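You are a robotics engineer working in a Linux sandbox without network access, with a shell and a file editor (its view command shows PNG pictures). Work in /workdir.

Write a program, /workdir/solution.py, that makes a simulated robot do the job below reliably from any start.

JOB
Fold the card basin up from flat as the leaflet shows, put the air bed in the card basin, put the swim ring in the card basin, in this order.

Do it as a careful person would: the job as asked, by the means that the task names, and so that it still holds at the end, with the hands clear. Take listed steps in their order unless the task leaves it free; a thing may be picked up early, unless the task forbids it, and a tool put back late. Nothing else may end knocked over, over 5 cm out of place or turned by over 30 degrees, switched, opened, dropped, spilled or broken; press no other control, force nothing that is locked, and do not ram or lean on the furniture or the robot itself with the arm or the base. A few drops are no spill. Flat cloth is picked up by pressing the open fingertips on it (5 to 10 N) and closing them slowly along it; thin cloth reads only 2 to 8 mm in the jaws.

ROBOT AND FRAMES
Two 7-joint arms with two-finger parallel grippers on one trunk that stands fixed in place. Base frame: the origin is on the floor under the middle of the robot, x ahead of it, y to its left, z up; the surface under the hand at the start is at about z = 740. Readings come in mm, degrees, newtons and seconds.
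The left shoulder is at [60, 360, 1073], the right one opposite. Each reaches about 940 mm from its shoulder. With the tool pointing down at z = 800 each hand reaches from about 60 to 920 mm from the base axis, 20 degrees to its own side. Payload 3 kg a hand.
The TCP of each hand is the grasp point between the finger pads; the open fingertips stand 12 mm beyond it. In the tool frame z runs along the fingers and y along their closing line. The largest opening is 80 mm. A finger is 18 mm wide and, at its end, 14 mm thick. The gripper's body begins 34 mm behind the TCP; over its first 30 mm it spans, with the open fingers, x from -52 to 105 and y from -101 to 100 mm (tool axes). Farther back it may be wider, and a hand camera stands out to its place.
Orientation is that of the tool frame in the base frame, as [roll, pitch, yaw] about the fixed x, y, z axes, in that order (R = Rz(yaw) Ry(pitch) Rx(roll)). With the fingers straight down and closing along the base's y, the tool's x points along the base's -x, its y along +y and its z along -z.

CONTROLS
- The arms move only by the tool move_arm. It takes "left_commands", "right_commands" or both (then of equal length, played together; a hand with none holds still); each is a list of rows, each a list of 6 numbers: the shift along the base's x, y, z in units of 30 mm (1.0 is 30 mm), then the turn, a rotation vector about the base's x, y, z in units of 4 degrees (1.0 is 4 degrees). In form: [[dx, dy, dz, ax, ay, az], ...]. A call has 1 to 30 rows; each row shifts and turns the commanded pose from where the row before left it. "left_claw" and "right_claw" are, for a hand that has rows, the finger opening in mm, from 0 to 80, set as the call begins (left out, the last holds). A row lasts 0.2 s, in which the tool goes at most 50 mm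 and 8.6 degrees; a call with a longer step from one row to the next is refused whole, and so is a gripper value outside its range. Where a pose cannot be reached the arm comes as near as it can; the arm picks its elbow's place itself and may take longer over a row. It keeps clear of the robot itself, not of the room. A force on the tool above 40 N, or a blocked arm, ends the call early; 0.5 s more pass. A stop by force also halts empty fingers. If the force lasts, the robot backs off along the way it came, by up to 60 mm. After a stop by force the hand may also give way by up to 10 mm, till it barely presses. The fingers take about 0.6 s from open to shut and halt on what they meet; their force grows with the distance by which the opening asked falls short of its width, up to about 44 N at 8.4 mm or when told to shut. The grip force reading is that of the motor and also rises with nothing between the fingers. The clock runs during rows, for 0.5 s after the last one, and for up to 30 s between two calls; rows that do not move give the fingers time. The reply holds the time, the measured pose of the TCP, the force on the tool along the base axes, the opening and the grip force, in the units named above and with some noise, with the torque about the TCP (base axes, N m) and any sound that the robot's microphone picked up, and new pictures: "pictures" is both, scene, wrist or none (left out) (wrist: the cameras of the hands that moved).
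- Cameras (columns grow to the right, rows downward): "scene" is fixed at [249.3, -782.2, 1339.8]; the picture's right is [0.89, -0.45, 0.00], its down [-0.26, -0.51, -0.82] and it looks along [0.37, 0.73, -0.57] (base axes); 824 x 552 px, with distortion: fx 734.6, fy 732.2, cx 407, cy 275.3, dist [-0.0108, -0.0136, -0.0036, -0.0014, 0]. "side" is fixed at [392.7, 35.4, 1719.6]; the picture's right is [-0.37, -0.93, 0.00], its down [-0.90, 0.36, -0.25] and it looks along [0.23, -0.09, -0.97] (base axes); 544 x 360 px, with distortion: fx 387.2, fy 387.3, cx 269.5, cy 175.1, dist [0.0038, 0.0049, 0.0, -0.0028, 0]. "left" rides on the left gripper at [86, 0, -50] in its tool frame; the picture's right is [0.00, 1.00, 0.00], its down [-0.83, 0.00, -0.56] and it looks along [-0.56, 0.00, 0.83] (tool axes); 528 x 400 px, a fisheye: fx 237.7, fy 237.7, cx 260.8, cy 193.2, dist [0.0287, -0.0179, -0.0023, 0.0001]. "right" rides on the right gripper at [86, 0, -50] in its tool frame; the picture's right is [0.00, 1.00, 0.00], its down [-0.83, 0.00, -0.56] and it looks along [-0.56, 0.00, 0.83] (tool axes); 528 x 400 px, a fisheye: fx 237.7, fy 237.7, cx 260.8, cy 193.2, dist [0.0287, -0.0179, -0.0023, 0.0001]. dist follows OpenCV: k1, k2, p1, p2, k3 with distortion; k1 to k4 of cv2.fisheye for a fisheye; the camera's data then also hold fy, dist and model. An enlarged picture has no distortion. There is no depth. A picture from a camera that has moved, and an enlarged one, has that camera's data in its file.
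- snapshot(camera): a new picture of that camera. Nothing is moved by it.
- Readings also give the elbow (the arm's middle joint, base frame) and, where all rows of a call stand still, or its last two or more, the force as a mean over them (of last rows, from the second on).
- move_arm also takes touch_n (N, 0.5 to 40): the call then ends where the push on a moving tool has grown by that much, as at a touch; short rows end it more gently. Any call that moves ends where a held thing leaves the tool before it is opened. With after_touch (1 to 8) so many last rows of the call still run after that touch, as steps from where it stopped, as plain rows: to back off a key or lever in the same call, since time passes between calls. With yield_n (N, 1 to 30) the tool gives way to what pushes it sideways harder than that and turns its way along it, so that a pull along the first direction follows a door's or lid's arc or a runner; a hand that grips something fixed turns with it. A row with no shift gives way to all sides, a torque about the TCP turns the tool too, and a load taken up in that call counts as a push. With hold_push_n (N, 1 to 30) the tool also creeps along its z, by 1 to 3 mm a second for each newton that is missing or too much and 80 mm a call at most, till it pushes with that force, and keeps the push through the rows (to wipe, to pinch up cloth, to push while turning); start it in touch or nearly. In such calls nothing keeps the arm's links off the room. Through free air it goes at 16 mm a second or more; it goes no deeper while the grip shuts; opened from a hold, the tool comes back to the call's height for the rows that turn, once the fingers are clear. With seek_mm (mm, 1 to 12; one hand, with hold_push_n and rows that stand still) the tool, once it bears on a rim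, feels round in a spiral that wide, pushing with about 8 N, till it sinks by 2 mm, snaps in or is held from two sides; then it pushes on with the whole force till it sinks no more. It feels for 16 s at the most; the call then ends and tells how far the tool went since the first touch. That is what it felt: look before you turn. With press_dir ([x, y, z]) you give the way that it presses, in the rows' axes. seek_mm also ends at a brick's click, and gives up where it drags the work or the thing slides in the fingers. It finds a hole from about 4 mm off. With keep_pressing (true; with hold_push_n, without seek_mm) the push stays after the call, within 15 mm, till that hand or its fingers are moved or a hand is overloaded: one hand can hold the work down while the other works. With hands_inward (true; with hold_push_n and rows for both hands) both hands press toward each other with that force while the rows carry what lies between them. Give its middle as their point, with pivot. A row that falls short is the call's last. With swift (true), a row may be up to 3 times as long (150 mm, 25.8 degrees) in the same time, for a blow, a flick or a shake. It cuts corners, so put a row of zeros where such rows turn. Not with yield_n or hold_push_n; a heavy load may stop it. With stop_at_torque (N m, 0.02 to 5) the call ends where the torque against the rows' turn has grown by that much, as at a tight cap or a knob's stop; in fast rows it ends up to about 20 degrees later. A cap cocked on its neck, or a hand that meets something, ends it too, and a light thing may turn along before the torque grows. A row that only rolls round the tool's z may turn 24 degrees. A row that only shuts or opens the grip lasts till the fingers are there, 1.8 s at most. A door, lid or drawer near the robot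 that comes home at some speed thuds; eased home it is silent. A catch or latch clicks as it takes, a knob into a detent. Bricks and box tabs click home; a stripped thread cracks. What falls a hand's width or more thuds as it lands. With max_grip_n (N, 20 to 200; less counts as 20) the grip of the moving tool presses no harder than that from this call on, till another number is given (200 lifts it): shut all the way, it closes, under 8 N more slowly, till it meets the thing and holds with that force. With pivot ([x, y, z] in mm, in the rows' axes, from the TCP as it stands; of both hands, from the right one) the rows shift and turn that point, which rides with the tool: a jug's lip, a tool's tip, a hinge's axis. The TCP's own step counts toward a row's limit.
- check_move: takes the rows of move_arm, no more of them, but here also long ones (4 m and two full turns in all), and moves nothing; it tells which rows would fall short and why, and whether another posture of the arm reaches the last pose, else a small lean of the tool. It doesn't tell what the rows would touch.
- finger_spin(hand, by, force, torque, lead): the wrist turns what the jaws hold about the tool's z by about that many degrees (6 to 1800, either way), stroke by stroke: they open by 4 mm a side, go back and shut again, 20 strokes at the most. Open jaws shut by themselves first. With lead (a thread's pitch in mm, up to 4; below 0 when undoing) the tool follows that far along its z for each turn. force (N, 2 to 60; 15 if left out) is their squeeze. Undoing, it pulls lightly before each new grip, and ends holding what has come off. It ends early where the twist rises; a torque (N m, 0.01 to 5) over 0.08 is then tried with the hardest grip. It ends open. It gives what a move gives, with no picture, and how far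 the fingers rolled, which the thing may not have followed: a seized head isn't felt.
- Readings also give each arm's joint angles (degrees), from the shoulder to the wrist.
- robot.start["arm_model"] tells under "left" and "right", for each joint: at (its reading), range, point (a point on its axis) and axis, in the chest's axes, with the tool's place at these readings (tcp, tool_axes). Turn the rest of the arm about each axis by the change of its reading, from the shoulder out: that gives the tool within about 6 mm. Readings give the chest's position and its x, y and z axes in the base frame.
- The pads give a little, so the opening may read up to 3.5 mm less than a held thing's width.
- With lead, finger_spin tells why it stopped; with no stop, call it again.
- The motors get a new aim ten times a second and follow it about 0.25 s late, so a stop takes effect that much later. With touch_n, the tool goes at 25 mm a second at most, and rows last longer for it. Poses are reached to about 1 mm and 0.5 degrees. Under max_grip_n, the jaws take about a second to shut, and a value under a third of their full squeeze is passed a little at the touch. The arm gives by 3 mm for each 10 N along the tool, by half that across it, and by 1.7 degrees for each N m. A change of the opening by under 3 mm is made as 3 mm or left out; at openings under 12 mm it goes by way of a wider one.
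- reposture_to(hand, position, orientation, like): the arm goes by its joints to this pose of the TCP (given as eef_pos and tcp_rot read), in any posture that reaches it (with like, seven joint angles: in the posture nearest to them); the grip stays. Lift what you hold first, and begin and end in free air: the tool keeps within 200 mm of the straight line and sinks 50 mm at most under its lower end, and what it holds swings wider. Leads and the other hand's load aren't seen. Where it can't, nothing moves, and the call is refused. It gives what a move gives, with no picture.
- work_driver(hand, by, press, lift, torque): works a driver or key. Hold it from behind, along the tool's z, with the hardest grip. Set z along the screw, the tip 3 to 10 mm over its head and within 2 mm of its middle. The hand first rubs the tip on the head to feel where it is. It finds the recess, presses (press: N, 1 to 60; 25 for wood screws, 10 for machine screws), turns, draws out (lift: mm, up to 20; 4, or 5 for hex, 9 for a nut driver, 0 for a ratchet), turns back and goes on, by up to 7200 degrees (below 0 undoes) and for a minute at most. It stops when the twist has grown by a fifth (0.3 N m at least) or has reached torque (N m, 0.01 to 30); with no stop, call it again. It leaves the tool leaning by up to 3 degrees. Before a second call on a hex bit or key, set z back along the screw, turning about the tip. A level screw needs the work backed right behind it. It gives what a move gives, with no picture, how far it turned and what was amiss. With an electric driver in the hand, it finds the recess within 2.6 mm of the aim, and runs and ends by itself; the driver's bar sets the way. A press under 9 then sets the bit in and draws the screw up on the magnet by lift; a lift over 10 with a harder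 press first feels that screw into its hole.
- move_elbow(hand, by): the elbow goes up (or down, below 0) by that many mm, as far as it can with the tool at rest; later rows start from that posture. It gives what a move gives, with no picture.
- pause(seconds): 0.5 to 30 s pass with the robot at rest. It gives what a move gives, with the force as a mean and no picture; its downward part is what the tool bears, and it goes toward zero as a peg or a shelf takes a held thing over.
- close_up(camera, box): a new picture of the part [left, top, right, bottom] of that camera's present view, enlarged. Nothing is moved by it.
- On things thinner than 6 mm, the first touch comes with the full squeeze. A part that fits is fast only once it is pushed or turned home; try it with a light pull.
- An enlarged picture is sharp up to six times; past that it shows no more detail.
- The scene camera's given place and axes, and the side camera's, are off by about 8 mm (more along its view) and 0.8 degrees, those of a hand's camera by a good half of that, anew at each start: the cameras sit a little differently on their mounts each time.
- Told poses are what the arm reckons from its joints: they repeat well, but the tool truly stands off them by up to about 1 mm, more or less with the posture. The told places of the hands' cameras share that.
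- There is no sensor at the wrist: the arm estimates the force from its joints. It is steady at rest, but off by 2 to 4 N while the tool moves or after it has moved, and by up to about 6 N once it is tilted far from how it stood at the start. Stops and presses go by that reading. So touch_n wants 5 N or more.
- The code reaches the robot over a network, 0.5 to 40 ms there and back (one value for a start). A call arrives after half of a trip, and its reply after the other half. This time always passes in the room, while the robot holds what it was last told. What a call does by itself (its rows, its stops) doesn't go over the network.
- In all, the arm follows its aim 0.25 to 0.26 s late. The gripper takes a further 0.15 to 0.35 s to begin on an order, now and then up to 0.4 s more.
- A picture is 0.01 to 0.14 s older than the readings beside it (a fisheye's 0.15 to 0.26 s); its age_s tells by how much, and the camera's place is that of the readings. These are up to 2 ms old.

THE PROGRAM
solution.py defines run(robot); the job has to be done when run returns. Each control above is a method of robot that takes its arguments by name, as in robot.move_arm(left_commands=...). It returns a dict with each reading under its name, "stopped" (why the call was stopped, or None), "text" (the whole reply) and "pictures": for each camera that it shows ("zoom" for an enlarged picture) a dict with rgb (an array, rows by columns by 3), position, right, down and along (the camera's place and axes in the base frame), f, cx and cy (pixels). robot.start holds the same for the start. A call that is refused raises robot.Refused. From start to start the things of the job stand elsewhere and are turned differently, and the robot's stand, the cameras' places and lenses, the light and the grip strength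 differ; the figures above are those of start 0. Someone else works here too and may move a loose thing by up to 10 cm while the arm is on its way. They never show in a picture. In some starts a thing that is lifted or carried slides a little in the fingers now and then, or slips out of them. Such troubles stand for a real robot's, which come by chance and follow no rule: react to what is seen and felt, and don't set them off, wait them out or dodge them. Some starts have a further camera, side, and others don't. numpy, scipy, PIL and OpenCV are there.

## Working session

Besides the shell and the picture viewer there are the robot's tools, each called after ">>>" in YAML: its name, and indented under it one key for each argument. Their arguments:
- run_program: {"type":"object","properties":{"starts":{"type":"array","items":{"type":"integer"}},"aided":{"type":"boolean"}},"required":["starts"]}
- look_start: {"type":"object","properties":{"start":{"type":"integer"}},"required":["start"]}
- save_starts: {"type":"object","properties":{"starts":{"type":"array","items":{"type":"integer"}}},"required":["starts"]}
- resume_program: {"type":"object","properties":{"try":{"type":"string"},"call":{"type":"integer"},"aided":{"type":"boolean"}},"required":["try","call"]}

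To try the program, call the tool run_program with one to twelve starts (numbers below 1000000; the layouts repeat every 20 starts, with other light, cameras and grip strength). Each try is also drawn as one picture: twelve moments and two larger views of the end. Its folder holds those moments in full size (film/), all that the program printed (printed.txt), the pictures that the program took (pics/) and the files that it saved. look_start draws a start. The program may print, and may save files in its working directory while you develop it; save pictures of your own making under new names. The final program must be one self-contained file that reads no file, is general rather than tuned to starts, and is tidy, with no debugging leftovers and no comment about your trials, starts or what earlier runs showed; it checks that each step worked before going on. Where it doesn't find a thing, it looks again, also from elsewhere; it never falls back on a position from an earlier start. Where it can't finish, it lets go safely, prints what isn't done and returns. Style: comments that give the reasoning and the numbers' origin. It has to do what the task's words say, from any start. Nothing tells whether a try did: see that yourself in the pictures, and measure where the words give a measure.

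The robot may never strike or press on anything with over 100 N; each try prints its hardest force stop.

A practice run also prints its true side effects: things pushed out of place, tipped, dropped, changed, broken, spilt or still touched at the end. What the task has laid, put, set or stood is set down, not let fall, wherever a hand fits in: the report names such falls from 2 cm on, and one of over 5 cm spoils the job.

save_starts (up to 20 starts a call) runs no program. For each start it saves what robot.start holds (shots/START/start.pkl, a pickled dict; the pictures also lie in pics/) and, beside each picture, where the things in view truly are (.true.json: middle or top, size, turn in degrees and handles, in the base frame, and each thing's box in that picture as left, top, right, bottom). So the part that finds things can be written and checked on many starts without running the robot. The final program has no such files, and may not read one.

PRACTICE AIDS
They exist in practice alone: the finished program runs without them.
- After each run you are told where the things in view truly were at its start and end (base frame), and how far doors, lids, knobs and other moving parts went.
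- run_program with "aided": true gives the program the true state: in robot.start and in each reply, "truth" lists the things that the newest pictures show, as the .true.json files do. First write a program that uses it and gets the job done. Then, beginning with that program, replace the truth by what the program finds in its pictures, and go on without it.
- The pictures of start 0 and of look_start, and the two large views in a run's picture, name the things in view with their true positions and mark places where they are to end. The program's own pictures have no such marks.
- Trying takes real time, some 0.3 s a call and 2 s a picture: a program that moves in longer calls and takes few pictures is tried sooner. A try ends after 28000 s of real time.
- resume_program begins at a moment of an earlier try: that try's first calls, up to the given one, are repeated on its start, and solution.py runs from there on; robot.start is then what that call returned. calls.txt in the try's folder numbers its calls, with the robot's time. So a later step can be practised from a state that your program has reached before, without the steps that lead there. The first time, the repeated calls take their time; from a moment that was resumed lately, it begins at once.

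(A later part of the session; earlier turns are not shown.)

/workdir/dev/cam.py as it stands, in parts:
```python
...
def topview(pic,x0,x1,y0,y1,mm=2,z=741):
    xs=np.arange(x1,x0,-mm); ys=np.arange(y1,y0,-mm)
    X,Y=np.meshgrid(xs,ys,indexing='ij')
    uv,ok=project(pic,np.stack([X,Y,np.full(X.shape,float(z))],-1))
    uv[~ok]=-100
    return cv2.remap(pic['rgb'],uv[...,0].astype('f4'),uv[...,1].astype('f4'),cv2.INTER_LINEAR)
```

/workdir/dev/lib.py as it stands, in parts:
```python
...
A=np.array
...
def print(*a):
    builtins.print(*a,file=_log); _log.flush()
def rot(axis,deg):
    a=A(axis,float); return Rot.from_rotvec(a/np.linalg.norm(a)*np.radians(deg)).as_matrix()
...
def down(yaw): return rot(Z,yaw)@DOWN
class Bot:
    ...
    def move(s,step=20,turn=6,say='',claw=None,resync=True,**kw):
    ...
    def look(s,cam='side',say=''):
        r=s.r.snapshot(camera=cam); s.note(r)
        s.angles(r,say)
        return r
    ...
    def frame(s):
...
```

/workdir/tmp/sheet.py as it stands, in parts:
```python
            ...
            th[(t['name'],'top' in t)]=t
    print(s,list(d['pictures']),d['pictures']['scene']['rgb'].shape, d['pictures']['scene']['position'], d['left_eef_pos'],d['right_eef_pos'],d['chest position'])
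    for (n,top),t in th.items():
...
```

```bash
cd /workdir; ls; cat dev/lib.py; cat dev/cam.py; cat pl; cat solution.py; ls runs
```

```text
dev
pics
pl
runs
shots
solution.py
start0
tmp
import numpy as np, cv2, time
from scipy.spatial.transform import Rotation as Rot
np.set_printoptions(precision=1, suppress=True, linewidth=200)
A=np.array
import builtins
_log=open('log.txt','w')
def print(*a):
    builtins.print(*a,file=_log); _log.flush()
def rot(axis,deg):
    a=A(axis,float); return Rot.from_rotvec(a/np.linalg.norm(a)*np.radians(deg)).as_matrix()
DOWN=np.diag([-1.,1,-1])
Z=A([0,0,1.])
def down(yaw): return rot(Z,yaw)@DOWN
class Bot:
    def __init__(s,robot):
        s.r=robot; s.last=robot.start; s.cmd={}; s.parts={}
        for h in('left','right'): s.sync(h)
        s.note(robot.start)
    def pose(s,h):
        return A(s.last[h+'_eef_pos'],float), Rot.from_euler('xyz',s.last[h+'_tcp_rot'],degrees=True).as_matrix()
    def sync(s,h): s.cmd[h]=s.pose(h)
    def note(s,r):
        for t in r.get('truth') or []:
            if 'top' in t: continue
            s.parts[t['name']]=dict(t,t=r.get('t'))
    def rows(s,h,way,step=20,turn=6):
        p,R=s.cmd[h]; out=[]
        for w in way:
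            q,Q=A(w[0],float),(R if w[1] is None else w[1])
            rv=Rot.from_matrix(Q@R.T).as_rotvec(degrees=True)
            n=w[2] if len(w)>2 else max(1,int(np.ceil(max(np.linalg.norm(q-p)/step,np.linalg.norm(rv)/turn))))
            out+= [list((q-p)/n/30)+list(rv/n/4)]*n
            p,R=q,Q
        return [[float(v) for v in r] for r in out],(p,R)
    def move(s,step=20,turn=6,say='',claw=None,resync=True,**kw):
        rows={};end={}
        for h in('left','right'):
            if h in kw: rows[h],end[h]=s.rows(h,kw.pop(h),step,turn)
        n=max(len(v) for v in rows.values())
        for h in rows: rows[h]+= [[0.]*6]*(n-len(rows[h]))
        for i in range(0,n,30):
            a={h+'_commands':rows[h][i:i+30] for h in rows}
            if claw is not None and i==0:
                for h in rows:
                    c=claw.get(h) if isinstance(claw,dict) else claw
                    if c is not None: a[h+'_claw']=float(c)
            k=dict(kw)
            if i+30<n: k.pop('pictures',None)
            s.last=r=s.r.move_arm(**a,**k); s.note(r)
            if r['stopped']: break
        for h in rows:
            s.cmd[h]=end[h]
            if (r['stopped'] and resync) or 'hold_push_n' in kw or 'yield_n' in kw: s.sync(h)
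        extra=[l for l in r['text'].split('\n') if not l.startswith(('left_','right_','t:','chest','left joints','right joints','stops so far'))]
        print(f"[{r['t']:.1f}] {say}", *[f"{h[0]}: p{A(r[h+'_eef_pos'])} err{A(r[h+'_eef_pos'])-end[h][0]} F{A(r[h+'_contact_force'])} w{r[h+'_gripper_width']}" for h in rows], *[f"({h[0]}F{A(r[h+'_contact_force'])})" for h in ('left','right') if h not in rows], '|'.join(extra)[:300])
        return r
    def look(s,cam='side',say=''):
        r=s.r.snapshot(camera=cam); s.note(r)
        s.angles(r,say)
        return r
    def angles(s,r,say=''):
        o=[]
        for t in sorted(r['truth'],key=lambda t:t['name']):
            if 'now' in t: o.append(''.join(w[0] for w in t['name'].split()[2:])+f"={t['now']:.0f}")
            elif t['name']=='card basin' and 'centre' in t: o.append(f"{t['centre']} yaw {t['yaw']} tilt {t['tilt']}")
        print('    ',say,' '.join(o))
    def card(s):
        t=s.parts['card basin']; c=A(t['centre'],float); yaw=(t['yaw']-90+90)%180-90
        return c,yaw
    def ang(s,name):
        return s.parts['card basin '+name]['now']
    def frame(s):
        # finer card pose from the mean of several parts
        c,yaw=s.card()
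        try:
            a=A(s.parts['card basin left outer wall']['pivot']);b=A(s.parts['card basin right outer wall']['pivot'])
            d=a-b
            if d[1]<0: d=-d
            y2=np.degrees(np.arctan2(-d[0],d[1]))
            if abs(y2-yaw)<1.5: yaw=(y2+yaw)/2; c=(c+a+b)/3
        except KeyError: pass
        Q=rot(Z,yaw)
        return (lambda x,y,z: A([c[0],c[1],740.])+Q@A([x,y,z],float)),Q,yaw
import numpy as np, cv2
def project(pic, pts):
    d=np.asarray(pts,float)-pic['position']
    x,y,z=d@pic['right'],d@pic['down'],d@pic['along']
    k=pic.get('dist'); f=pic['f']; fy=pic.get('fy',f)
    if pic.get('model')=='fisheye':
        r=np.hypot(x,y)+1e-9; t=np.arctan2(r,z); t2=t*t
        td=t*(1+t2*(k[0]+t2*(k[1]+t2*(k[2]+t2*k[3]))))
        u,v=x/r*td,y/r*td; ok=t<1.15
    else:
        ok=z>1; z=np.where(ok,z,1); u,v=x/z,y/z
        if k is not None:
            r2=u*u+v*v; ok&=r2<1.2; g=1+r2*(k[0]+r2*(k[1]+r2*k[4]))
            u,v=u*g+2*k[2]*u*v+k[3]*(r2+2*u*u), v*g+k[2]*(r2+2*v*v)+2*k[3]*u*v
    return np.stack([pic['cx']+f*u,pic['cy']+fy*v],-1),ok
def topview(pic,x0,x1,y0,y1,mm=2,z=741):
    xs=np.arange(x1,x0,-mm); ys=np.arange(y1,y0,-mm)
    X,Y=np.meshgrid(xs,ys,indexing='ij')
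    uv,ok=project(pic,np.stack([X,Y,np.full(X.shape,float(z))],-1))
    uv[~ok]=-100
    return cv2.remap(pic['rgb'],uv[...,0].astype('f4'),uv[...,1].astype('f4'),cv2.INTER_LINEAR)
#!/bin/bash
d=$(ls -d runs/*/ | tail -1); sed -e 's/stopped in row \([0-9]*\) ([a-z]* hand): the force on the tool changed by as much.*/TOUCH \1/' -e 's/ [a-z]*=-\?0\b//g' $d/log.txt | cut -c1-${1:-170}
import sys; sys.path.insert(0,'/workdir/dev')
from lib import *
def run(robot):
    b=Bot(robot)
    b.move(left=[(A([450,380,1050.]),None)],right=[(A([450,-100,950.]),down(90))],claw=80,step=30)
    first=True
    for y in (-100,50):
      for lean in (15,25,35,45,55):
        R=rot([0,1,0],-lean)@down(90); u=rot([0,1,0],-lean)@A([1.,0,0])
        way=[(A([450,y,900.]),R)]+[(A([x,y,742.])-20*u-12*R[:,2],R,1) for x in range(420,230,-10)]
        way[0]+=(2,)
        rows,_=b.rows('right',way)
        r=robot.check_move(right_commands=rows)
        if first: print(r.keys()); first=False
        print(y,lean,r['text'][:420].replace('\n',' | '))
002_start11
003_start6
004_start14
005_start14
006_start14
007_start14
008_start14
009_start14
010_start14
011_start14
012_start14
013_start11
```

View /workdir/start0/pics/000_scene.png

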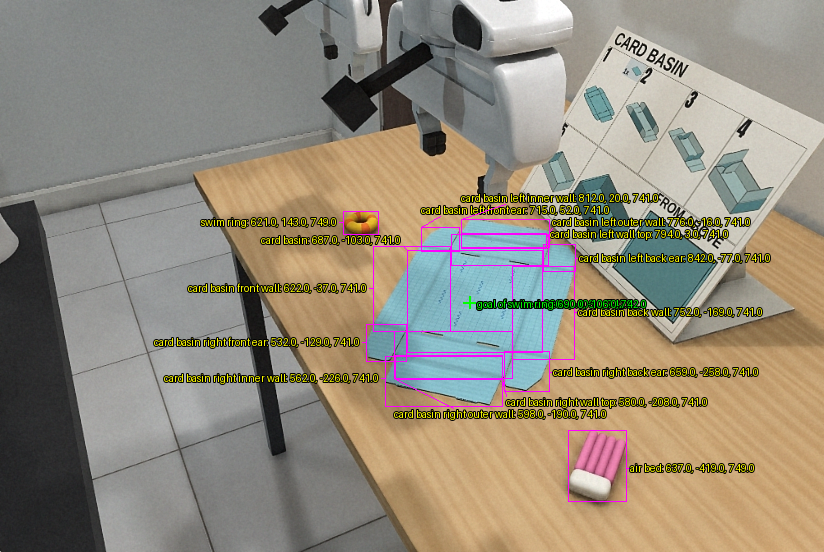

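```bash
cd /workdir; ls tmp | head -50; cat runs/012_start14/log.txt | cut -c1-200 | head -60; ls runs/012_start14 runs/012_start14/film
```

```text
sheet.py
sheet0.png
sheet1.png
sheet2.png
sheet3.png
sheet4.png
top.png
top.py
top2.py
[3.8] above l: p[607.3 -70.5 780. ] err[0.2 0.9 0. ] F[ 1.3  0.2 -1.2] w39.9 r: p[ 379.9 -346.9  889.7] err[-1.3 -0.2 -0.3] F[-0.4  0.3  0. ] w80.1 
[6.5] touch card l: p[607.6 -71.6 754.8] err[ 0.5 -0.2  9.8] F[ 2.2 -1.5  0.7] w39.9 (rF[-0.2  0.5  0. ]) stopped in row 11 (left hand): the force on the tool changed by as much as was asked; the comm
[7.8] hold l: p[608.2 -71.5 754.4] err[ 0.6  0.1 -0.4] F[-2.3  1.1 14.9] w39.6 (rF[-0.2  0.6  0.1]) 
[12.2] drag l: p[499.  -71.5 754.3] err[ 2.8  0.  -0.1] F[ 6.2  1.2 15.3] w39.0 (rF[-0.1  0.5  0.1]) 
      [499.0, -92.0, 741.0] yaw 90.0 tilt 0 bw=0 fw=0 lbe=0 lfe=0 liw=0 low=0 lwt=0 rbe=0 rfe=0 riw=0 row=0 rwt=0
[15.5] away l: p[495.2 229.8 896.9] err[-3.8  1.3 -7.4] F[ 1.6 -1.1  0.8] w39.9 (rF[-0.2  0.8  0.4]) 
[20.2] pre r: p[ 349.7 -111.7  784.3] err[-1.  -0.1 -0.1] F[0.2 2.3 3.6] w80.1 (lF[ 0.8 -0.8  0.2]) 
[22.1] in r: p[ 401.3 -112.2  748.7] err[-0.1 -0.4 -0.2] F[-0.8  2.   2.7] w80.1 (lF[ 0.9 -0.9  0.6]) 
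[23.5] close r: p[ 401.3 -112.2  748.7] err[-0.1 -0.4 -0.2] F[-0.7  1.9  2.4] w24.6 (lF[ 0.7 -0.9  0.4]) 
[25.2] close r: p[ 406.3 -112.   757.7] err[-0.9 -0.2  0.6] F[0.  2.4 6.2] w1.8 (lF[ 0.9 -0.9  0.8]) 
      [502.0, -92.0, 741.0] yaw 90.0 tilt 0 bw=33 fw=1 lbe=0 lfe=-0 liw=-0 low=0 lwt=-0 rbe=0 rfe=-0 riw=-0 row=0 rwt=-0
[28.0] th 70 r: p[ 418.7 -111.6  771.1] err[-0.5  0.2  0. ] F[-0.4  2.3  2.6] w1.8 (lF[ 0.9 -0.8  0.2]) 
[0.04, 0.1, -0.11]
      [499.0, -91.0, 741.0] yaw 90.0 tilt 0 bw=69 fw=1 lbe=0 lfe=0 liw=-0 low=0 lwt=-0 rbe=0 rfe=0 riw=-0 row=0 rwt=-0
[29.7] open r: p[ 411.3 -112.4  767.8] err[-0.4 -0.6 -0.5] F[0.8 0.3 2. ] w60.0 (lF[ 1.1 -0.9  0.3]) 
      [506.0, -92.0, 741.0] yaw 90.0 tilt 0 bw=33 fw=1 lbe=-0 lfe=0 liw=-0 low=0 lwt=-0 rbe=-0 rfe=0 riw=-0 row=0 rwt=-0
[30.8] out r: p[ 397.7 -112.6  803. ] err[-1.  -0.8 -1. ] F[1.2 1.3 1.3] w60.0 (lF[ 0.9 -1.   0.2]) 
      [506.0, -92.0, 741.0] yaw 90.0 tilt 0 bw=33 fw=1 lbe=-0 lfe=0 liw=-0 low=0 lwt=-0 rbe=-0 rfe=0 riw=-0 row=0 rwt=-0
      [506.0, -92.0, 741.0] yaw 90.0 tilt 0 bw=33 fw=1 lbe=-0 lfe=0 liw=-0 low=0 lwt=-0 rbe=-0 rfe=0 riw=-0 row=0 rwt=-0
[43.7] in r: p[ 411.2 -112.3  758.7] err[-0.2 -0.2 -0.7] F[-0.2  2.3  2.7] w60.0 (lF[ 0.8 -1.4  0.4]) 
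[45.8] shut r: p[ 411.1 -112.7  758.9] err[-0.3 -0.6 -0.5] F[0.5 2.9 3.5] w1.8 (lF[ 0.8 -1.3  0.6]) 
      [506.0, -92.0, 741.0] yaw 90.0 tilt 0 bw=34 fw=1 lbe=-0 lfe=0 liw=-0 low=0 lwt=-0 rbe=-0 rfe=0 riw=-0 row=0 rwt=-0
[49.4] th 90 r: p[ 437.3 -112.5  773.2] err[-0.3 -0.5  0.2] F[-0.7  1.1  5.6] w1.8 (lF[ 1.  -1.1  0.7]) 
[-0.34, 0.08, 0.02]
      [506.0, -92.0, 741.0] yaw 91.0 tilt 0 bw=89 fw=1 lbe=-0 lfe=0 liw=-0 low=0 lwt=-0 rbe=-0 rfe=0 riw=-0 row=0 rwt=-0
[51.1] open r: p[ 429.5 -112.1  771.8] err[-0.1 -0.1 -1.2] F[1.  1.2 0.5] w60.0 (lF[ 0.6 -1.1  0.7]) 
      [519.0, -91.0, 741.0] yaw 91.0 tilt 0 bw=45 fw=1 lbe=-0 lfe=0 liw=-0 low=0 lwt=-0 rbe=-0 rfe=0 riw=-0 row=0 rwt=-0
[52.2] out r: p[ 428.5 -113.   809.7] err[-1.1 -1.  -1.3] F[1.  0.8 0.5] w60.0 (lF[ 0.7 -1.3  0.7]) 
      [519.0, -91.0, 741.0] yaw 91.0 tilt 0 bw=45 fw=1 lbe=-0 lfe=0 liw=-0 low=0 lwt=-0 rbe=-0 rfe=0 riw=-0 row=0 rwt=-0
      [519.0, -91.0, 741.0] yaw 91.0 tilt 0 bw=45 fw=1 lbe=-0 lfe=0 liw=-0 low=0 lwt=-0 rbe=-0 rfe=0 riw=-0 row=0 rwt=-0
[65.5] in r: p[ 427.6 -113.5  762.5] err[-0.8 -0.7 -1. ] F[-0.1  0.7  2.7] w60.0 (lF[ 0.2 -1.   0.3]) 
[67.8] shut r: p[ 427.7 -113.7  763.1] err[-0.7 -0.9 -0.4] F[1.2 1.1 5.7] w1.8 (lF[ 0.3 -1.1  0.1]) 
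      [519.0, -91.0, 741.0] yaw 91.0 tilt 0 bw=44 fw=1 lbe=-0 lfe=-0 liw=-0 low=0 lwt=-0 rbe=-0 rfe=0 riw=-0 row=0 rwt=-0
[71.8] th 105 r: p[ 458.8 -113.3  772. ] err[-0.6 -1.   0.1] F[ 0.1 -1.   2.8] w1.8 (lF[ 0.1 -1.2  0.2]) 
[0.02, 0.06, -0.11]
      [519.0, -92.0, 741.0] yaw 91.0 tilt 0 bw=104 fw=1 lbe=-0 lfe=0 liw=-0 low=0 lwt=-0 rbe=-0 rfe=0 riw=-0 row=0 rwt=-0
[73.5] open r: p[ 451.3 -113.1  773. ] err[-0.4 -0.7 -1. ] F[-0.6  0.3  1.1] w59.7 (lF[ 0.2 -0.9  0.2]) 
      [531.0, -91.0, 741.0] yaw 92.0 tilt 0 bw=54 fw=1 lbe=-0 lfe=0 liw=-0 low=0 lwt=-0 rbe=-0 rfe=0 riw=-0 row=0 rwt=-0
[74.5] out r: p[ 461.1 -113.3  810.2] err[-0.5 -1.  -0.5] F[0.1 2.  0.8] w59.7 (lF[ 0.2 -1.1  0. ]) 
      [531.0, -91.0, 741.0] yaw 92.0 tilt 0 bw=54 fw=1 lbe=-0 lfe=0 liw=-0 low=0 lwt=-0 rbe=-0 rfe=0 riw=-0 row=0 rwt=-0
      [531.0, -91.0, 741.0] yaw 92.0 tilt 0 bw=54 fw=1 lbe=-0 lfe=0 liw=-0 low=0 lwt=-0 rbe=-0 rfe=0 riw=-0 row=0 rwt=-0
[88.0] in r: p[ 443.3 -113.3  765.9] err[-0.9  0.2 -0.8] F[0.1 2.2 2.8] w59.7 (lF[ 0.7 -1.  -0.5]) 
[90.1] shut r: p[ 443.5 -114.3  766.3] err[-0.7 -0.8 -0.4] F[1.  1.4 3.7] w1.8 (lF[ 0.9 -0.8 -0.5]) 
      [531.0, -91.0, 741.0] yaw 92.0 tilt 0 bw=53 fw=1 lbe=-0 lfe=-0 liw=-0 low=0 lwt=-0 rbe=-0 rfe=0 riw=-0 row=0 rwt=-0
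[94.1] th 122 r: p[ 479.2 -112.   768. ] err[-0.9  0.3 -0.1] F[ 0.  -2.   3.9] w1.8 (lF[ 0.8 -0.6 -0.4]) 
[-0.04, 0.21, -0.16]
      [530.0, -90.0, 741.0] yaw 92.0 tilt 0 bw=122 fw=1 lbe=-0 lfe=0 liw=-0 low=0 lwt=-0 rbe=-0 rfe=0 riw=-0 row=0 rwt=-0
[95.8] open r: p[ 471.7 -112.4  774.2] err[-1.7  0.1  1.8] F[-3.2  0.5  9.3] w58.2 (lF[ 0.8 -0.6 -0.4]) 
      [552.0, -88.0, 741.0] yaw 93.0 tilt 0 bw=62 fw=1 lbe=-0 lfe=0 liw=-0 low=0 lwt=-0 rbe=-0 rfe=0 riw=-0 row=0 rwt=-0
[96.8] out r: p[ 493.  -112.9  803.9] err[-0.5 -1.  -0.7] F[-0.5  0.3  1.1] w59.7 (lF[ 0.9 -0.5 -0.8]) 
      [554.0, -88.0, 741.0] yaw 93.0 tilt 0 bw=62 fw=1 lbe=-0 lfe=0 liw=-0 low=0 lwt=-0 rbe=-0 rfe=0 riw=-0 row=0 rwt=-0
      [554.0, -88.0, 741.0] yaw 93.0 tilt 0 bw=62 fw=1 lbe=-0 lfe=0 liw=-0 low=0 lwt=-0 rbe=-0 rfe=0 riw=-0 row=0 rwt=-0
[110.7] in r: p[ 468.  -113.8  771. ] err[-3.9 -1.2  1.7] F[-0.6  1.1  3.4] w59.7 (lF[ 1.1  0.5 -0.6]) stopped in row 13 (right hand): the force on the tool passed its limit at 40 N (the readings are 
[112.2] shut r: p[ 472.  -112.4  770.4] err[0.1 0.2 1.1] F[-1.   0.9  5.1] w1.8 (lF[ 0.9  0.5 -0.4]) 
      [555.0, -87.0, 741.0] yaw 93.0 tilt 0 bw=62 fw=1 lbe=-0 lfe=0 liw=-0 low=0 lwt=-0 rbe=-0 rfe=0 riw=-0 row=0 rwt=-0
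[115.8] th 122 r: p[ 503.7 -110.9  769.3] err[ 0.  -0.1  1.2] F[-1.3  0.2  4.9] w1.8 (lF[ 0.9  0.8 -0.5]) 
[-0.17, 0.38, 0.06]
      [553.0, -88.0, 741.0] yaw 93.0 tilt 0 bw=122 fw=1 lbe=-0 lfe=0 liw=-0 low=0 lwt=-0 rbe=-0 rfe=0 riw=-0 row=0 rwt=-0
     held 20 s [553.0, -88.0, 741.0] yaw 93.0 tilt 0 bw=122 fw=1 lbe=-0 lfe=0 liw=-0 low=0 lwt=-0 rbe=-0 rfe=0 riw=-0 row=0 rwt=-0
[138.0] open r: p[ 496.9 -110.3  774.3] err[0.  0.9 1.9] F[-2.5  1.1  7.8] w58.2 (lF[ 1.1  1.  -0.5]) 
runs/012_start14:
calls.txt
film
film.png
log.txt
pics
printed.txt
solution.py

runs/012_start14/film:
00_0s.png
01_12s.png
02_20s.png
03_31s.png
04_49s.png
05_68s.png
06_74s.png
07_90s.png
08_107s.png
09_136s.png
10_150s.png
11_155s.png
```

View /workdir/runs/012_start14/film.png

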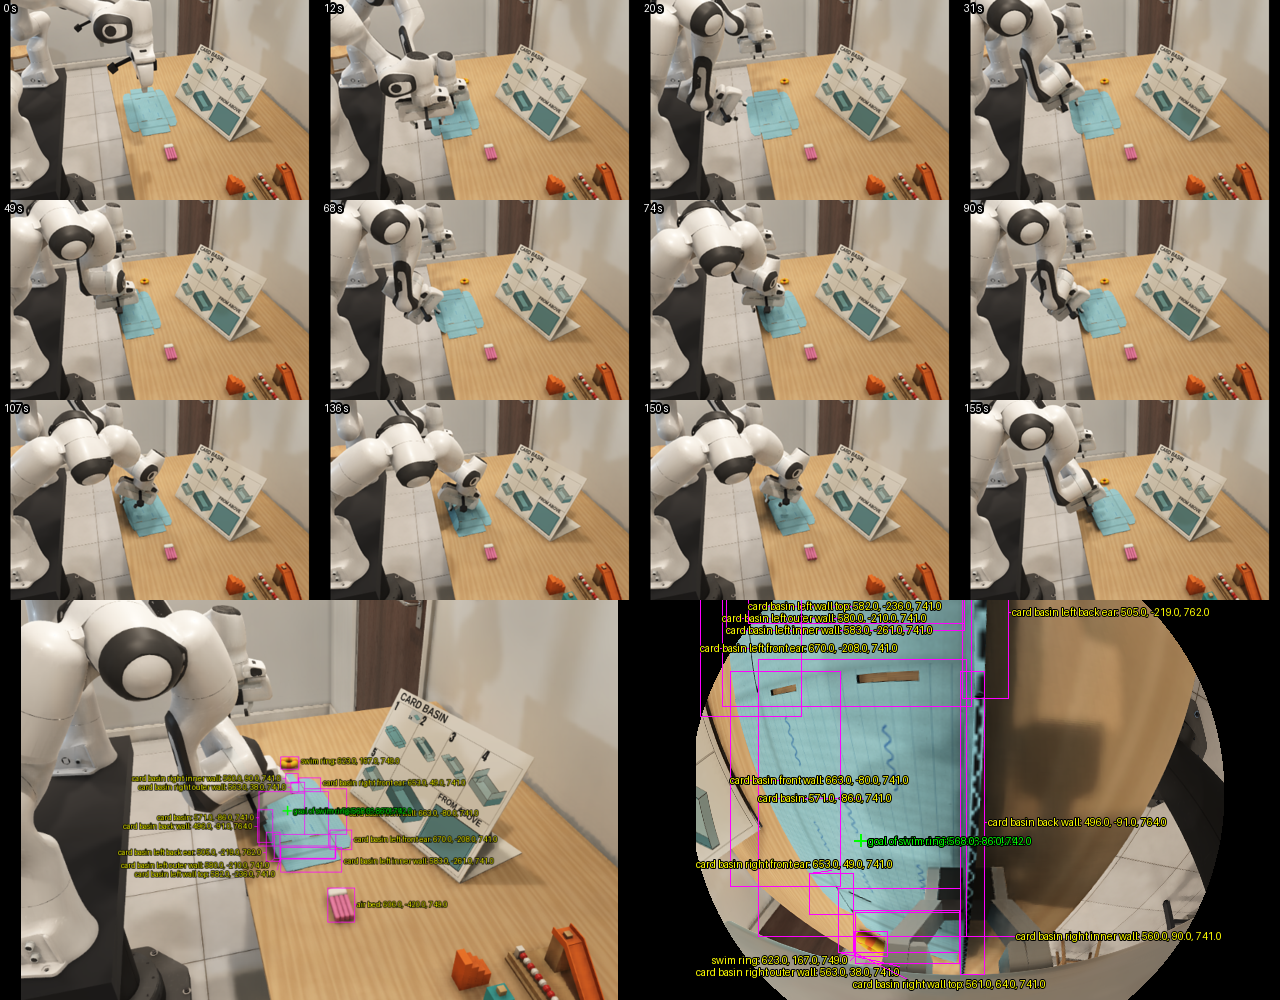

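```bash
cd /workdir; ls runs/002_start11/pics runs/003_start6/pics | head -60; ls -la tmp; cat tmp/top2.py
```

```text
runs/002_start11/pics:
000_left.json
000_left.png
000_right.json
000_right.png
000_scene.json
000_scene.png
000_side.json
000_side.png
001_right.json
001_right.png
001_scene.json
001_scene.png
002_zoom.json
002_zoom.png
003_zoom.json
003_zoom.png
004_zoom.json
004_zoom.png
005_zoom.json
005_zoom.png

runs/003_start6/pics:
000_left.json
000_left.png
000_right.json
000_right.png
000_scene.json
000_scene.png
000_side.json
000_side.png
013_scene.json
013_scene.png
total 14748
drwxr-xr-x 2 agent agent    4096 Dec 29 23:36 .
drwxr-xr-x 8 agent agent    4096 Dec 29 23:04 ..
-rw-r--r-- 1 agent agent     851 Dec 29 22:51 sheet.py
-rw-r--r-- 1 agent agent 2752908 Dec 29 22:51 sheet0.png
-rw-r--r-- 1 agent agent 2824933 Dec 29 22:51 sheet1.png
-rw-r--r-- 1 agent agent 2773120 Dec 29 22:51 sheet2.png
-rw-r--r-- 1 agent agent 2588647 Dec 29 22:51 sheet3.png
-rw-r--r-- 1 agent agent 2615211 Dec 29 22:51 sheet4.png
-rw-r--r-- 1 agent agent 1511456 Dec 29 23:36 top.png
-rw-r--r-- 1 agent agent     596 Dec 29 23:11 top.py
-rw-r--r-- 1 agent agent    1028 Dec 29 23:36 top2.py
import sys; sys.path.insert(0,'dev')
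from cam import *; import pickle, json
ims=[]
for s,c in ((11,'side'),(11,'scene'),(3,'scene'),(1,'side')):
    d=pickle.load(open(f'shots/{s}/start.pkl','rb'))
    im=topview(d['pictures'][c],-100,400,-600,600,2,z=740)[:,:,::-1].copy()
    for x in range(-50,400,50): 
        v=int((400-x)/2); cv2.line(im,(0,v),(600,v),(0,0,255) if x%100==0 else (0,200,200)); cv2.putText(im,str(x),(13,v-2),0,.35,(0,0,255))
    ims.append(im)
a=np.vstack([np.hstack(ims[:2]),np.hstack(ims[2:])])
j=json.load(open('runs/002_start11/pics/003_zoom.json')); j={k:(np.array(v) if isinstance(v,list) else v) for k,v in j.items()}
j['rgb']=cv2.imread('runs/002_start11/pics/003_zoom.png')
t=np.radians(-4); mm=0.35
V,U=np.meshgrid(np.arange(600,-600,-1)*mm,np.arange(360,-360,-1)*mm)
P=np.stack([484+U*np.cos(t)-V*np.sin(t),42+U*np.sin(t)+V*np.cos(t),0*U+742],-1)
uv,ok=project(j,P)
b=cv2.remap(j['rgb'],uv[...,0].astype('f4'),uv[...,1].astype('f4'),cv2.INTER_CUBIC)
cv2.imwrite('tmp/top.png',np.vstack([a,b]))
```

View /workdir/tmp/top.png

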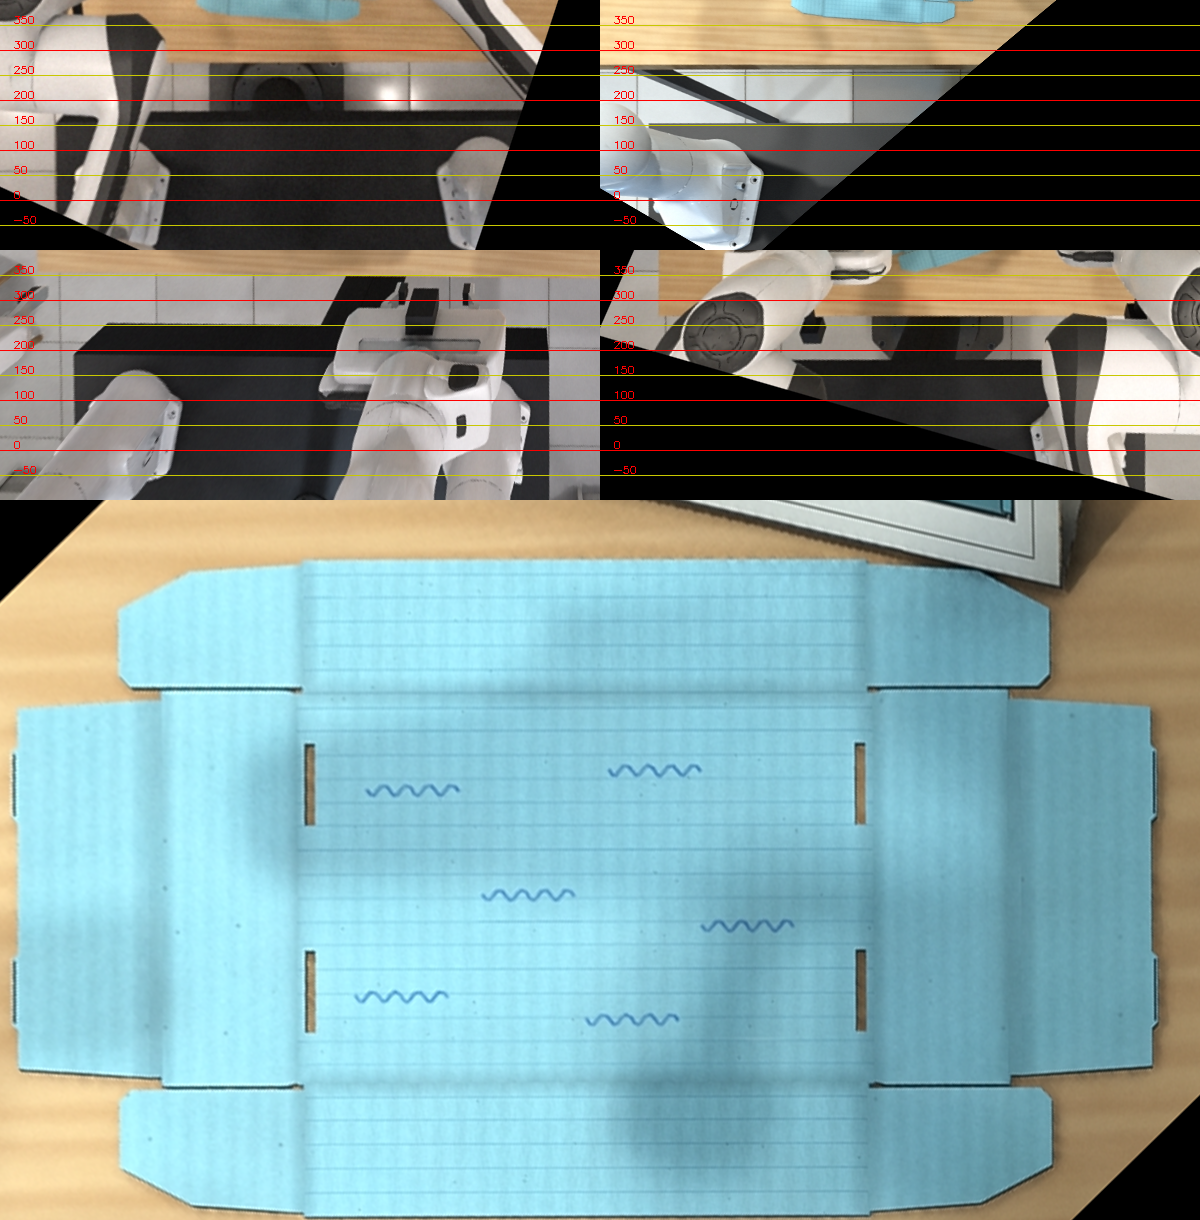

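```bash
cd /workdir; cat > tmp/lay.py <<'E'
import sys; sys.path.insert(0,'dev')
from cam import *; import pickle, json, glob
ims=[]
for s in range(20):
    d=pickle.load(open(f'shots/{s}/start.pkl','rb'))
    T={}
    for f in glob.glob(f'shots/{s}/pics/*.true.json'):
        j=json.load(open(f)); j=j['things'] if isinstance(j,dict) and 'things' in j else j
        for t in j:
            if 'centre' in t: T[t['name']]=t
    c=T['card basin']
    print(s,'card',[int(v) for v in c['centre']],int(c['yaw']),[int(v) for v in c['size']],'bed',[int(v) for v in T['air bed']['centre'][:2]],int(T['air bed']['yaw']),'ring',[int(v) for v in T['swim ring']['centre'][:2]],'chest',[int(v) for v in d['chest position']],'L',[int(v) for v in d['left_eef_pos']],'R',[int(v) for v in d['right_eef_pos']])
    im=topview(d['pictures']['side'],150,950,-600,500,3.5,z=740)[:,:,::-1].copy()
    for x in range(300,900,100):
        v=int((950-x)/3.5); cv2.line(im,(0,v),(12,v),(0,0,255)); cv2.putText(im,str(x//100),(13,v+3),0,.35,(0,0,255))
    cv2.line(im,(143,215),(143,228),(0,0,255))
    cv2.putText(im,str(s),(280,20),0,.6,(0,0,255),2)
    ims.append(im)
cv2.imwrite('tmp/top.png',np.vstack([np.hstack(ims[i:i+4]) for i in range(0,20,4)]))
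print([k for k in d.keys()])
E
python3 tmp/lay.py
```

```text
0 card [687, -103, 741] -135 [201, 137, 2] bed [637, -419] 126 ring [621, 143] chest [0, 0, 1073] L [617, 163, 1004] R [522, -323, 1077]
1 card [516, -136, 741] 108 [201, 137, 2] bed [545, -416] 168 ring [525, 131] chest [0, 0, 1073] L [482, 48, 982] R [518, -373, 1027]
2 card [615, -84, 741] -155 [201, 137, 2] bed [629, -306] -117 ring [654, 296] chest [0, 0, 1073] L [511, 191, 1058] R [436, -283, 1000]
3 card [568, -106, 741] 92 [201, 137, 2] bed [601, -362] 178 ring [513, 273] chest [0, 0, 1073] L [584, 205, 1057] R [523, -312, 981]
4 card [603, -6, 741] -52 [201, 137, 2] bed [629, -254] -47 ring [662, 351] chest [0, 0, 1073] L [567, 267, 1046] R [608, -240, 997]
5 card [648, -113, 741] -57 [201, 137, 2] bed [564, -360] -71 ring [587, 233] chest [0, 0, 1073] L [640, 140, 990] R [522, -372, 1021]
6 card [556, 53, 741] 92 [201, 137, 2] bed [515, -232] 132 ring [576, 360] chest [0, 0, 1072] L [478, 250, 1015] R [565, -168, 1061]
7 card [626, 11, 741] 107 [201, 137, 2] bed [619, -314] 54 ring [615, 313] chest [0, 0, 1073] L [633, 265, 1010] R [521, -212, 997]
8 card [586, -117, 741] -82 [201, 137, 2] bed [667, -374] 164 ring [665, 217] chest [0, 0, 1073] L [612, 122, 1073] R [442, -284, 999]
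9 card [642, 93, 741] -91 [201, 137, 2] bed [570, -267] -13 ring [638, 349] chest [0, 0, 1073] L [450, 246, 1072] R [645, -229, 1075]
10 card [598, -95, 741] -71 [201, 137, 2] bed [577, -402] -116 ring [535, 185] chest [0, 0, 1072] L [479, 74, 1023] R [525, -268, 1080]
11 card [484, 42, 741] -94 [201, 137, 2] bed [462, -224] -39 ring [461, 389] chest [0, 0, 1072] L [504, 326, 1061] R [622, -150, 1035]
12 card [646, -175, 741] -115 [201, 137, 2] bed [682, -455] -157 ring [676, 191] chest [0, 0, 1073] L [536, 116, 1072] R [582, -359, 1034]
13 card [613, -105, 741] 44 [201, 137, 2] bed [694, -391] 180 ring [652, 183] chest [0, 0, 1073] L [655, 130, 1039] R [549, -275, 1061]
14 card [587, -91, 741] 89 [201, 137, 2] bed [606, -420] -4 ring [623, 167] chest [0, 0, 1073] L [407, 53, 1069] R [514, -366, 1063]
15 card [541, -100, 741] -106 [201, 137, 2] bed [524, -408] -74 ring [545, 237] chest [0, 0, 1073] L [674, 143, 1011] R [474, -371, 1007]
16 card [576, -58, 741] -84 [201, 137, 2] bed [497, -294] -83 ring [532, 343] chest [0, 0, 1073] L [574, 274, 1033] R [488, -270, 983]
17 card [541, 8, 741] 50 [201, 137, 2] bed [623, -210] 155 ring [571, 335] chest [0, 0, 1072] L [497, 262, 1030] R [527, -174, 978]
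18 card [506, -2, 741] 130 [201, 137, 2] bed [566, -251] 140 ring [532, 357] chest [0, 0, 1073] L [545, 318, 1079] R [535, -193, 1027]
19 card [572, -54, 741] -71 [201, 137, 2] bed [640, -287] 135 ring [628, 300] chest [0, 0, 1073] L [532, 136, 1011] R [594, -358, 1017]
['stopped', 'text', 't', 'left_eef_pos', 'left_tcp_rot', 'left_contact_force', 'left_torque', 'left_gripper_width', 'left_grip_force', 'left_joint angles', 'left_elbow', 'right_eef_pos', 'right_tcp_rot', 'right_contact_force', 'right_torque', 'right_gripper_width', 'right_grip_force', 'right_joint angles', 'right_elbow', 'chest position', 'chest axes', 'pictures', 'arm_model']
```

View /workdir/tmp/top.png

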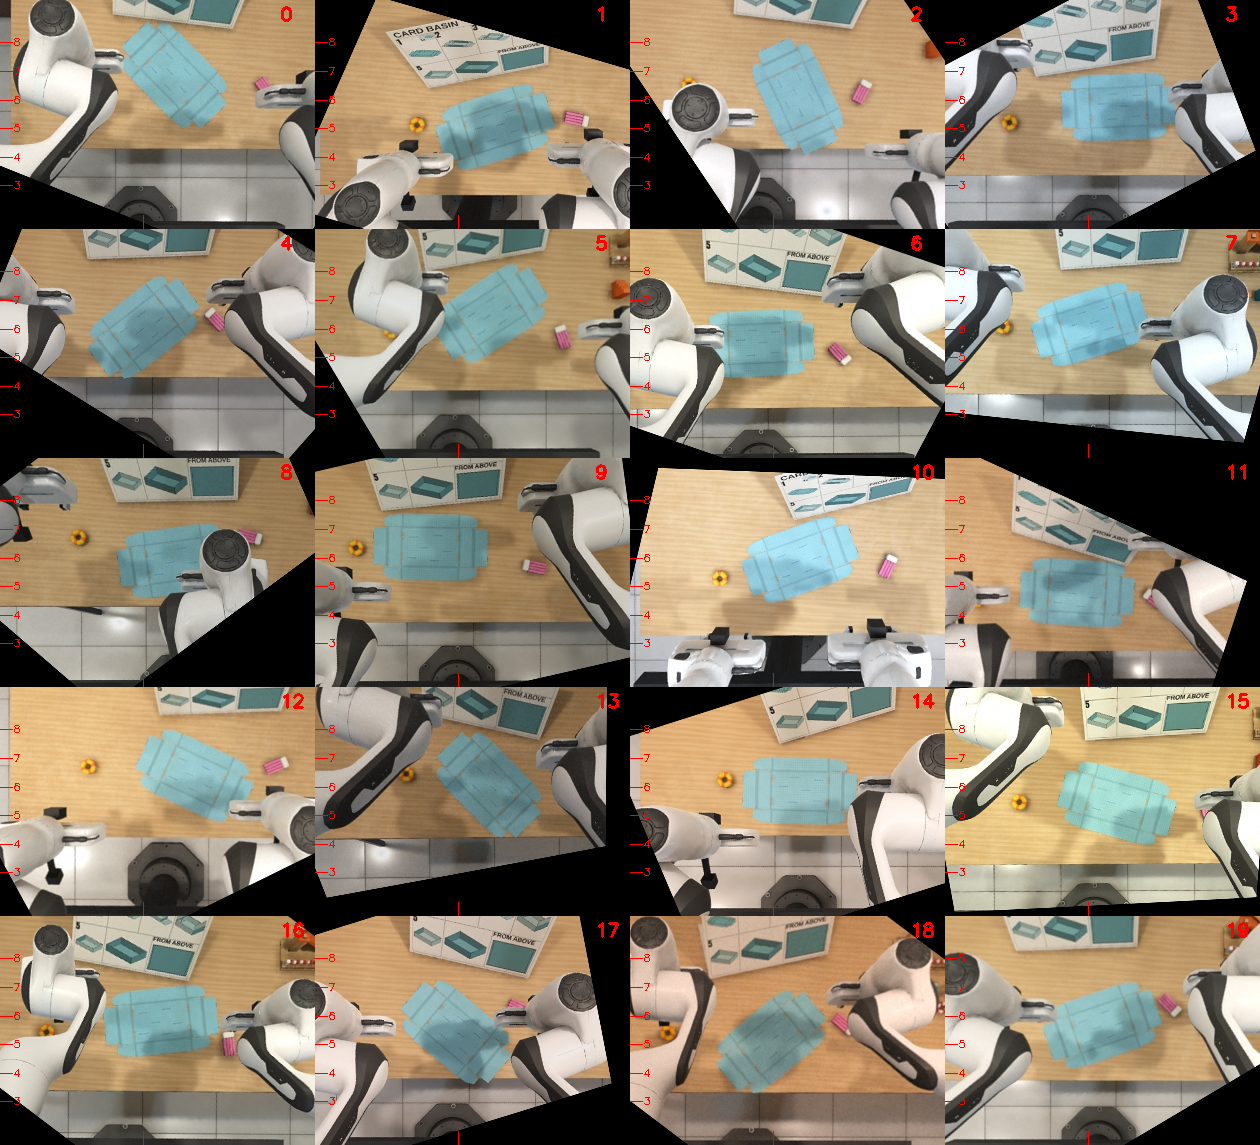

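```bash
cd /workdir; cat > solution.py <<'E'
import sys; sys.path.insert(0,'/workdir/dev')
from lib import *
def run(robot):
    b=Bot(robot); b.look('side')
    P,Q,yaw=b.frame()
    V=120
    def poses(c,yaw,z):
        Q=rot(Z,yaw)
        return dict(left=[(A([c[0],c[1],z])+Q@A([0,V,0]),down(yaw-90))],right=[(A([c[0],c[1],z])+Q@A([0,-V,0]),down(yaw+90))])
    c=P(0,0,0)[:2]
    b.move(**poses(c,yaw,900),claw=80,step=30,turn=8,say='above')
    b.move(**poses(c,yaw,760),step=30,say='low')
    b.move(**{h:[(v[0][0],v[0][1],3)] for h,v in poses(c,yaw,750).items()},say='press')
    b.look('side')
    goal=A([425+110,c[1]+20])
    n=24
    way={h:[poses(c+(goal-c)*t,yaw*(1-t),750)[h][0]+(1,) for t in np.linspace(0,1,n+1)[1:]] for h in('left','right')}
    b.move(**way,say='drag')
    b.look('side',say=f'goal {goal}')
    b.move(**poses(goal,0,775),say='up')
    b.look('side')
    P,Q,yaw=b.frame(); c=P(0,0,0)[:2]
    b.move(**poses(c,yaw,760),step=30,say='low')
    b.move(**{h:[(v[0][0],v[0][1],3)] for h,v in poses(c,yaw,753).items()},say='touch')
    goal=A([425+60,c[1]])
    n=12
    way={h:[poses(c+(goal-c)*t,yaw*(1-t),753)[h][0]+(1,) for t in np.linspace(0,1,n+1)[1:]] for h in('left','right')}
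    try:
        b.move(**{h:[(b.cmd[h][0],None,5)] for h in way},hold_push_n=20,say='push')
        b.move(**way,hold_push_n=20,say='drag')
    except robot.Refused as e: print(e)
    b.look('side',say=f'goal {goal}')
    b.move(**poses(goal,0,850),say='up')
E
```

```text
(no output)
```

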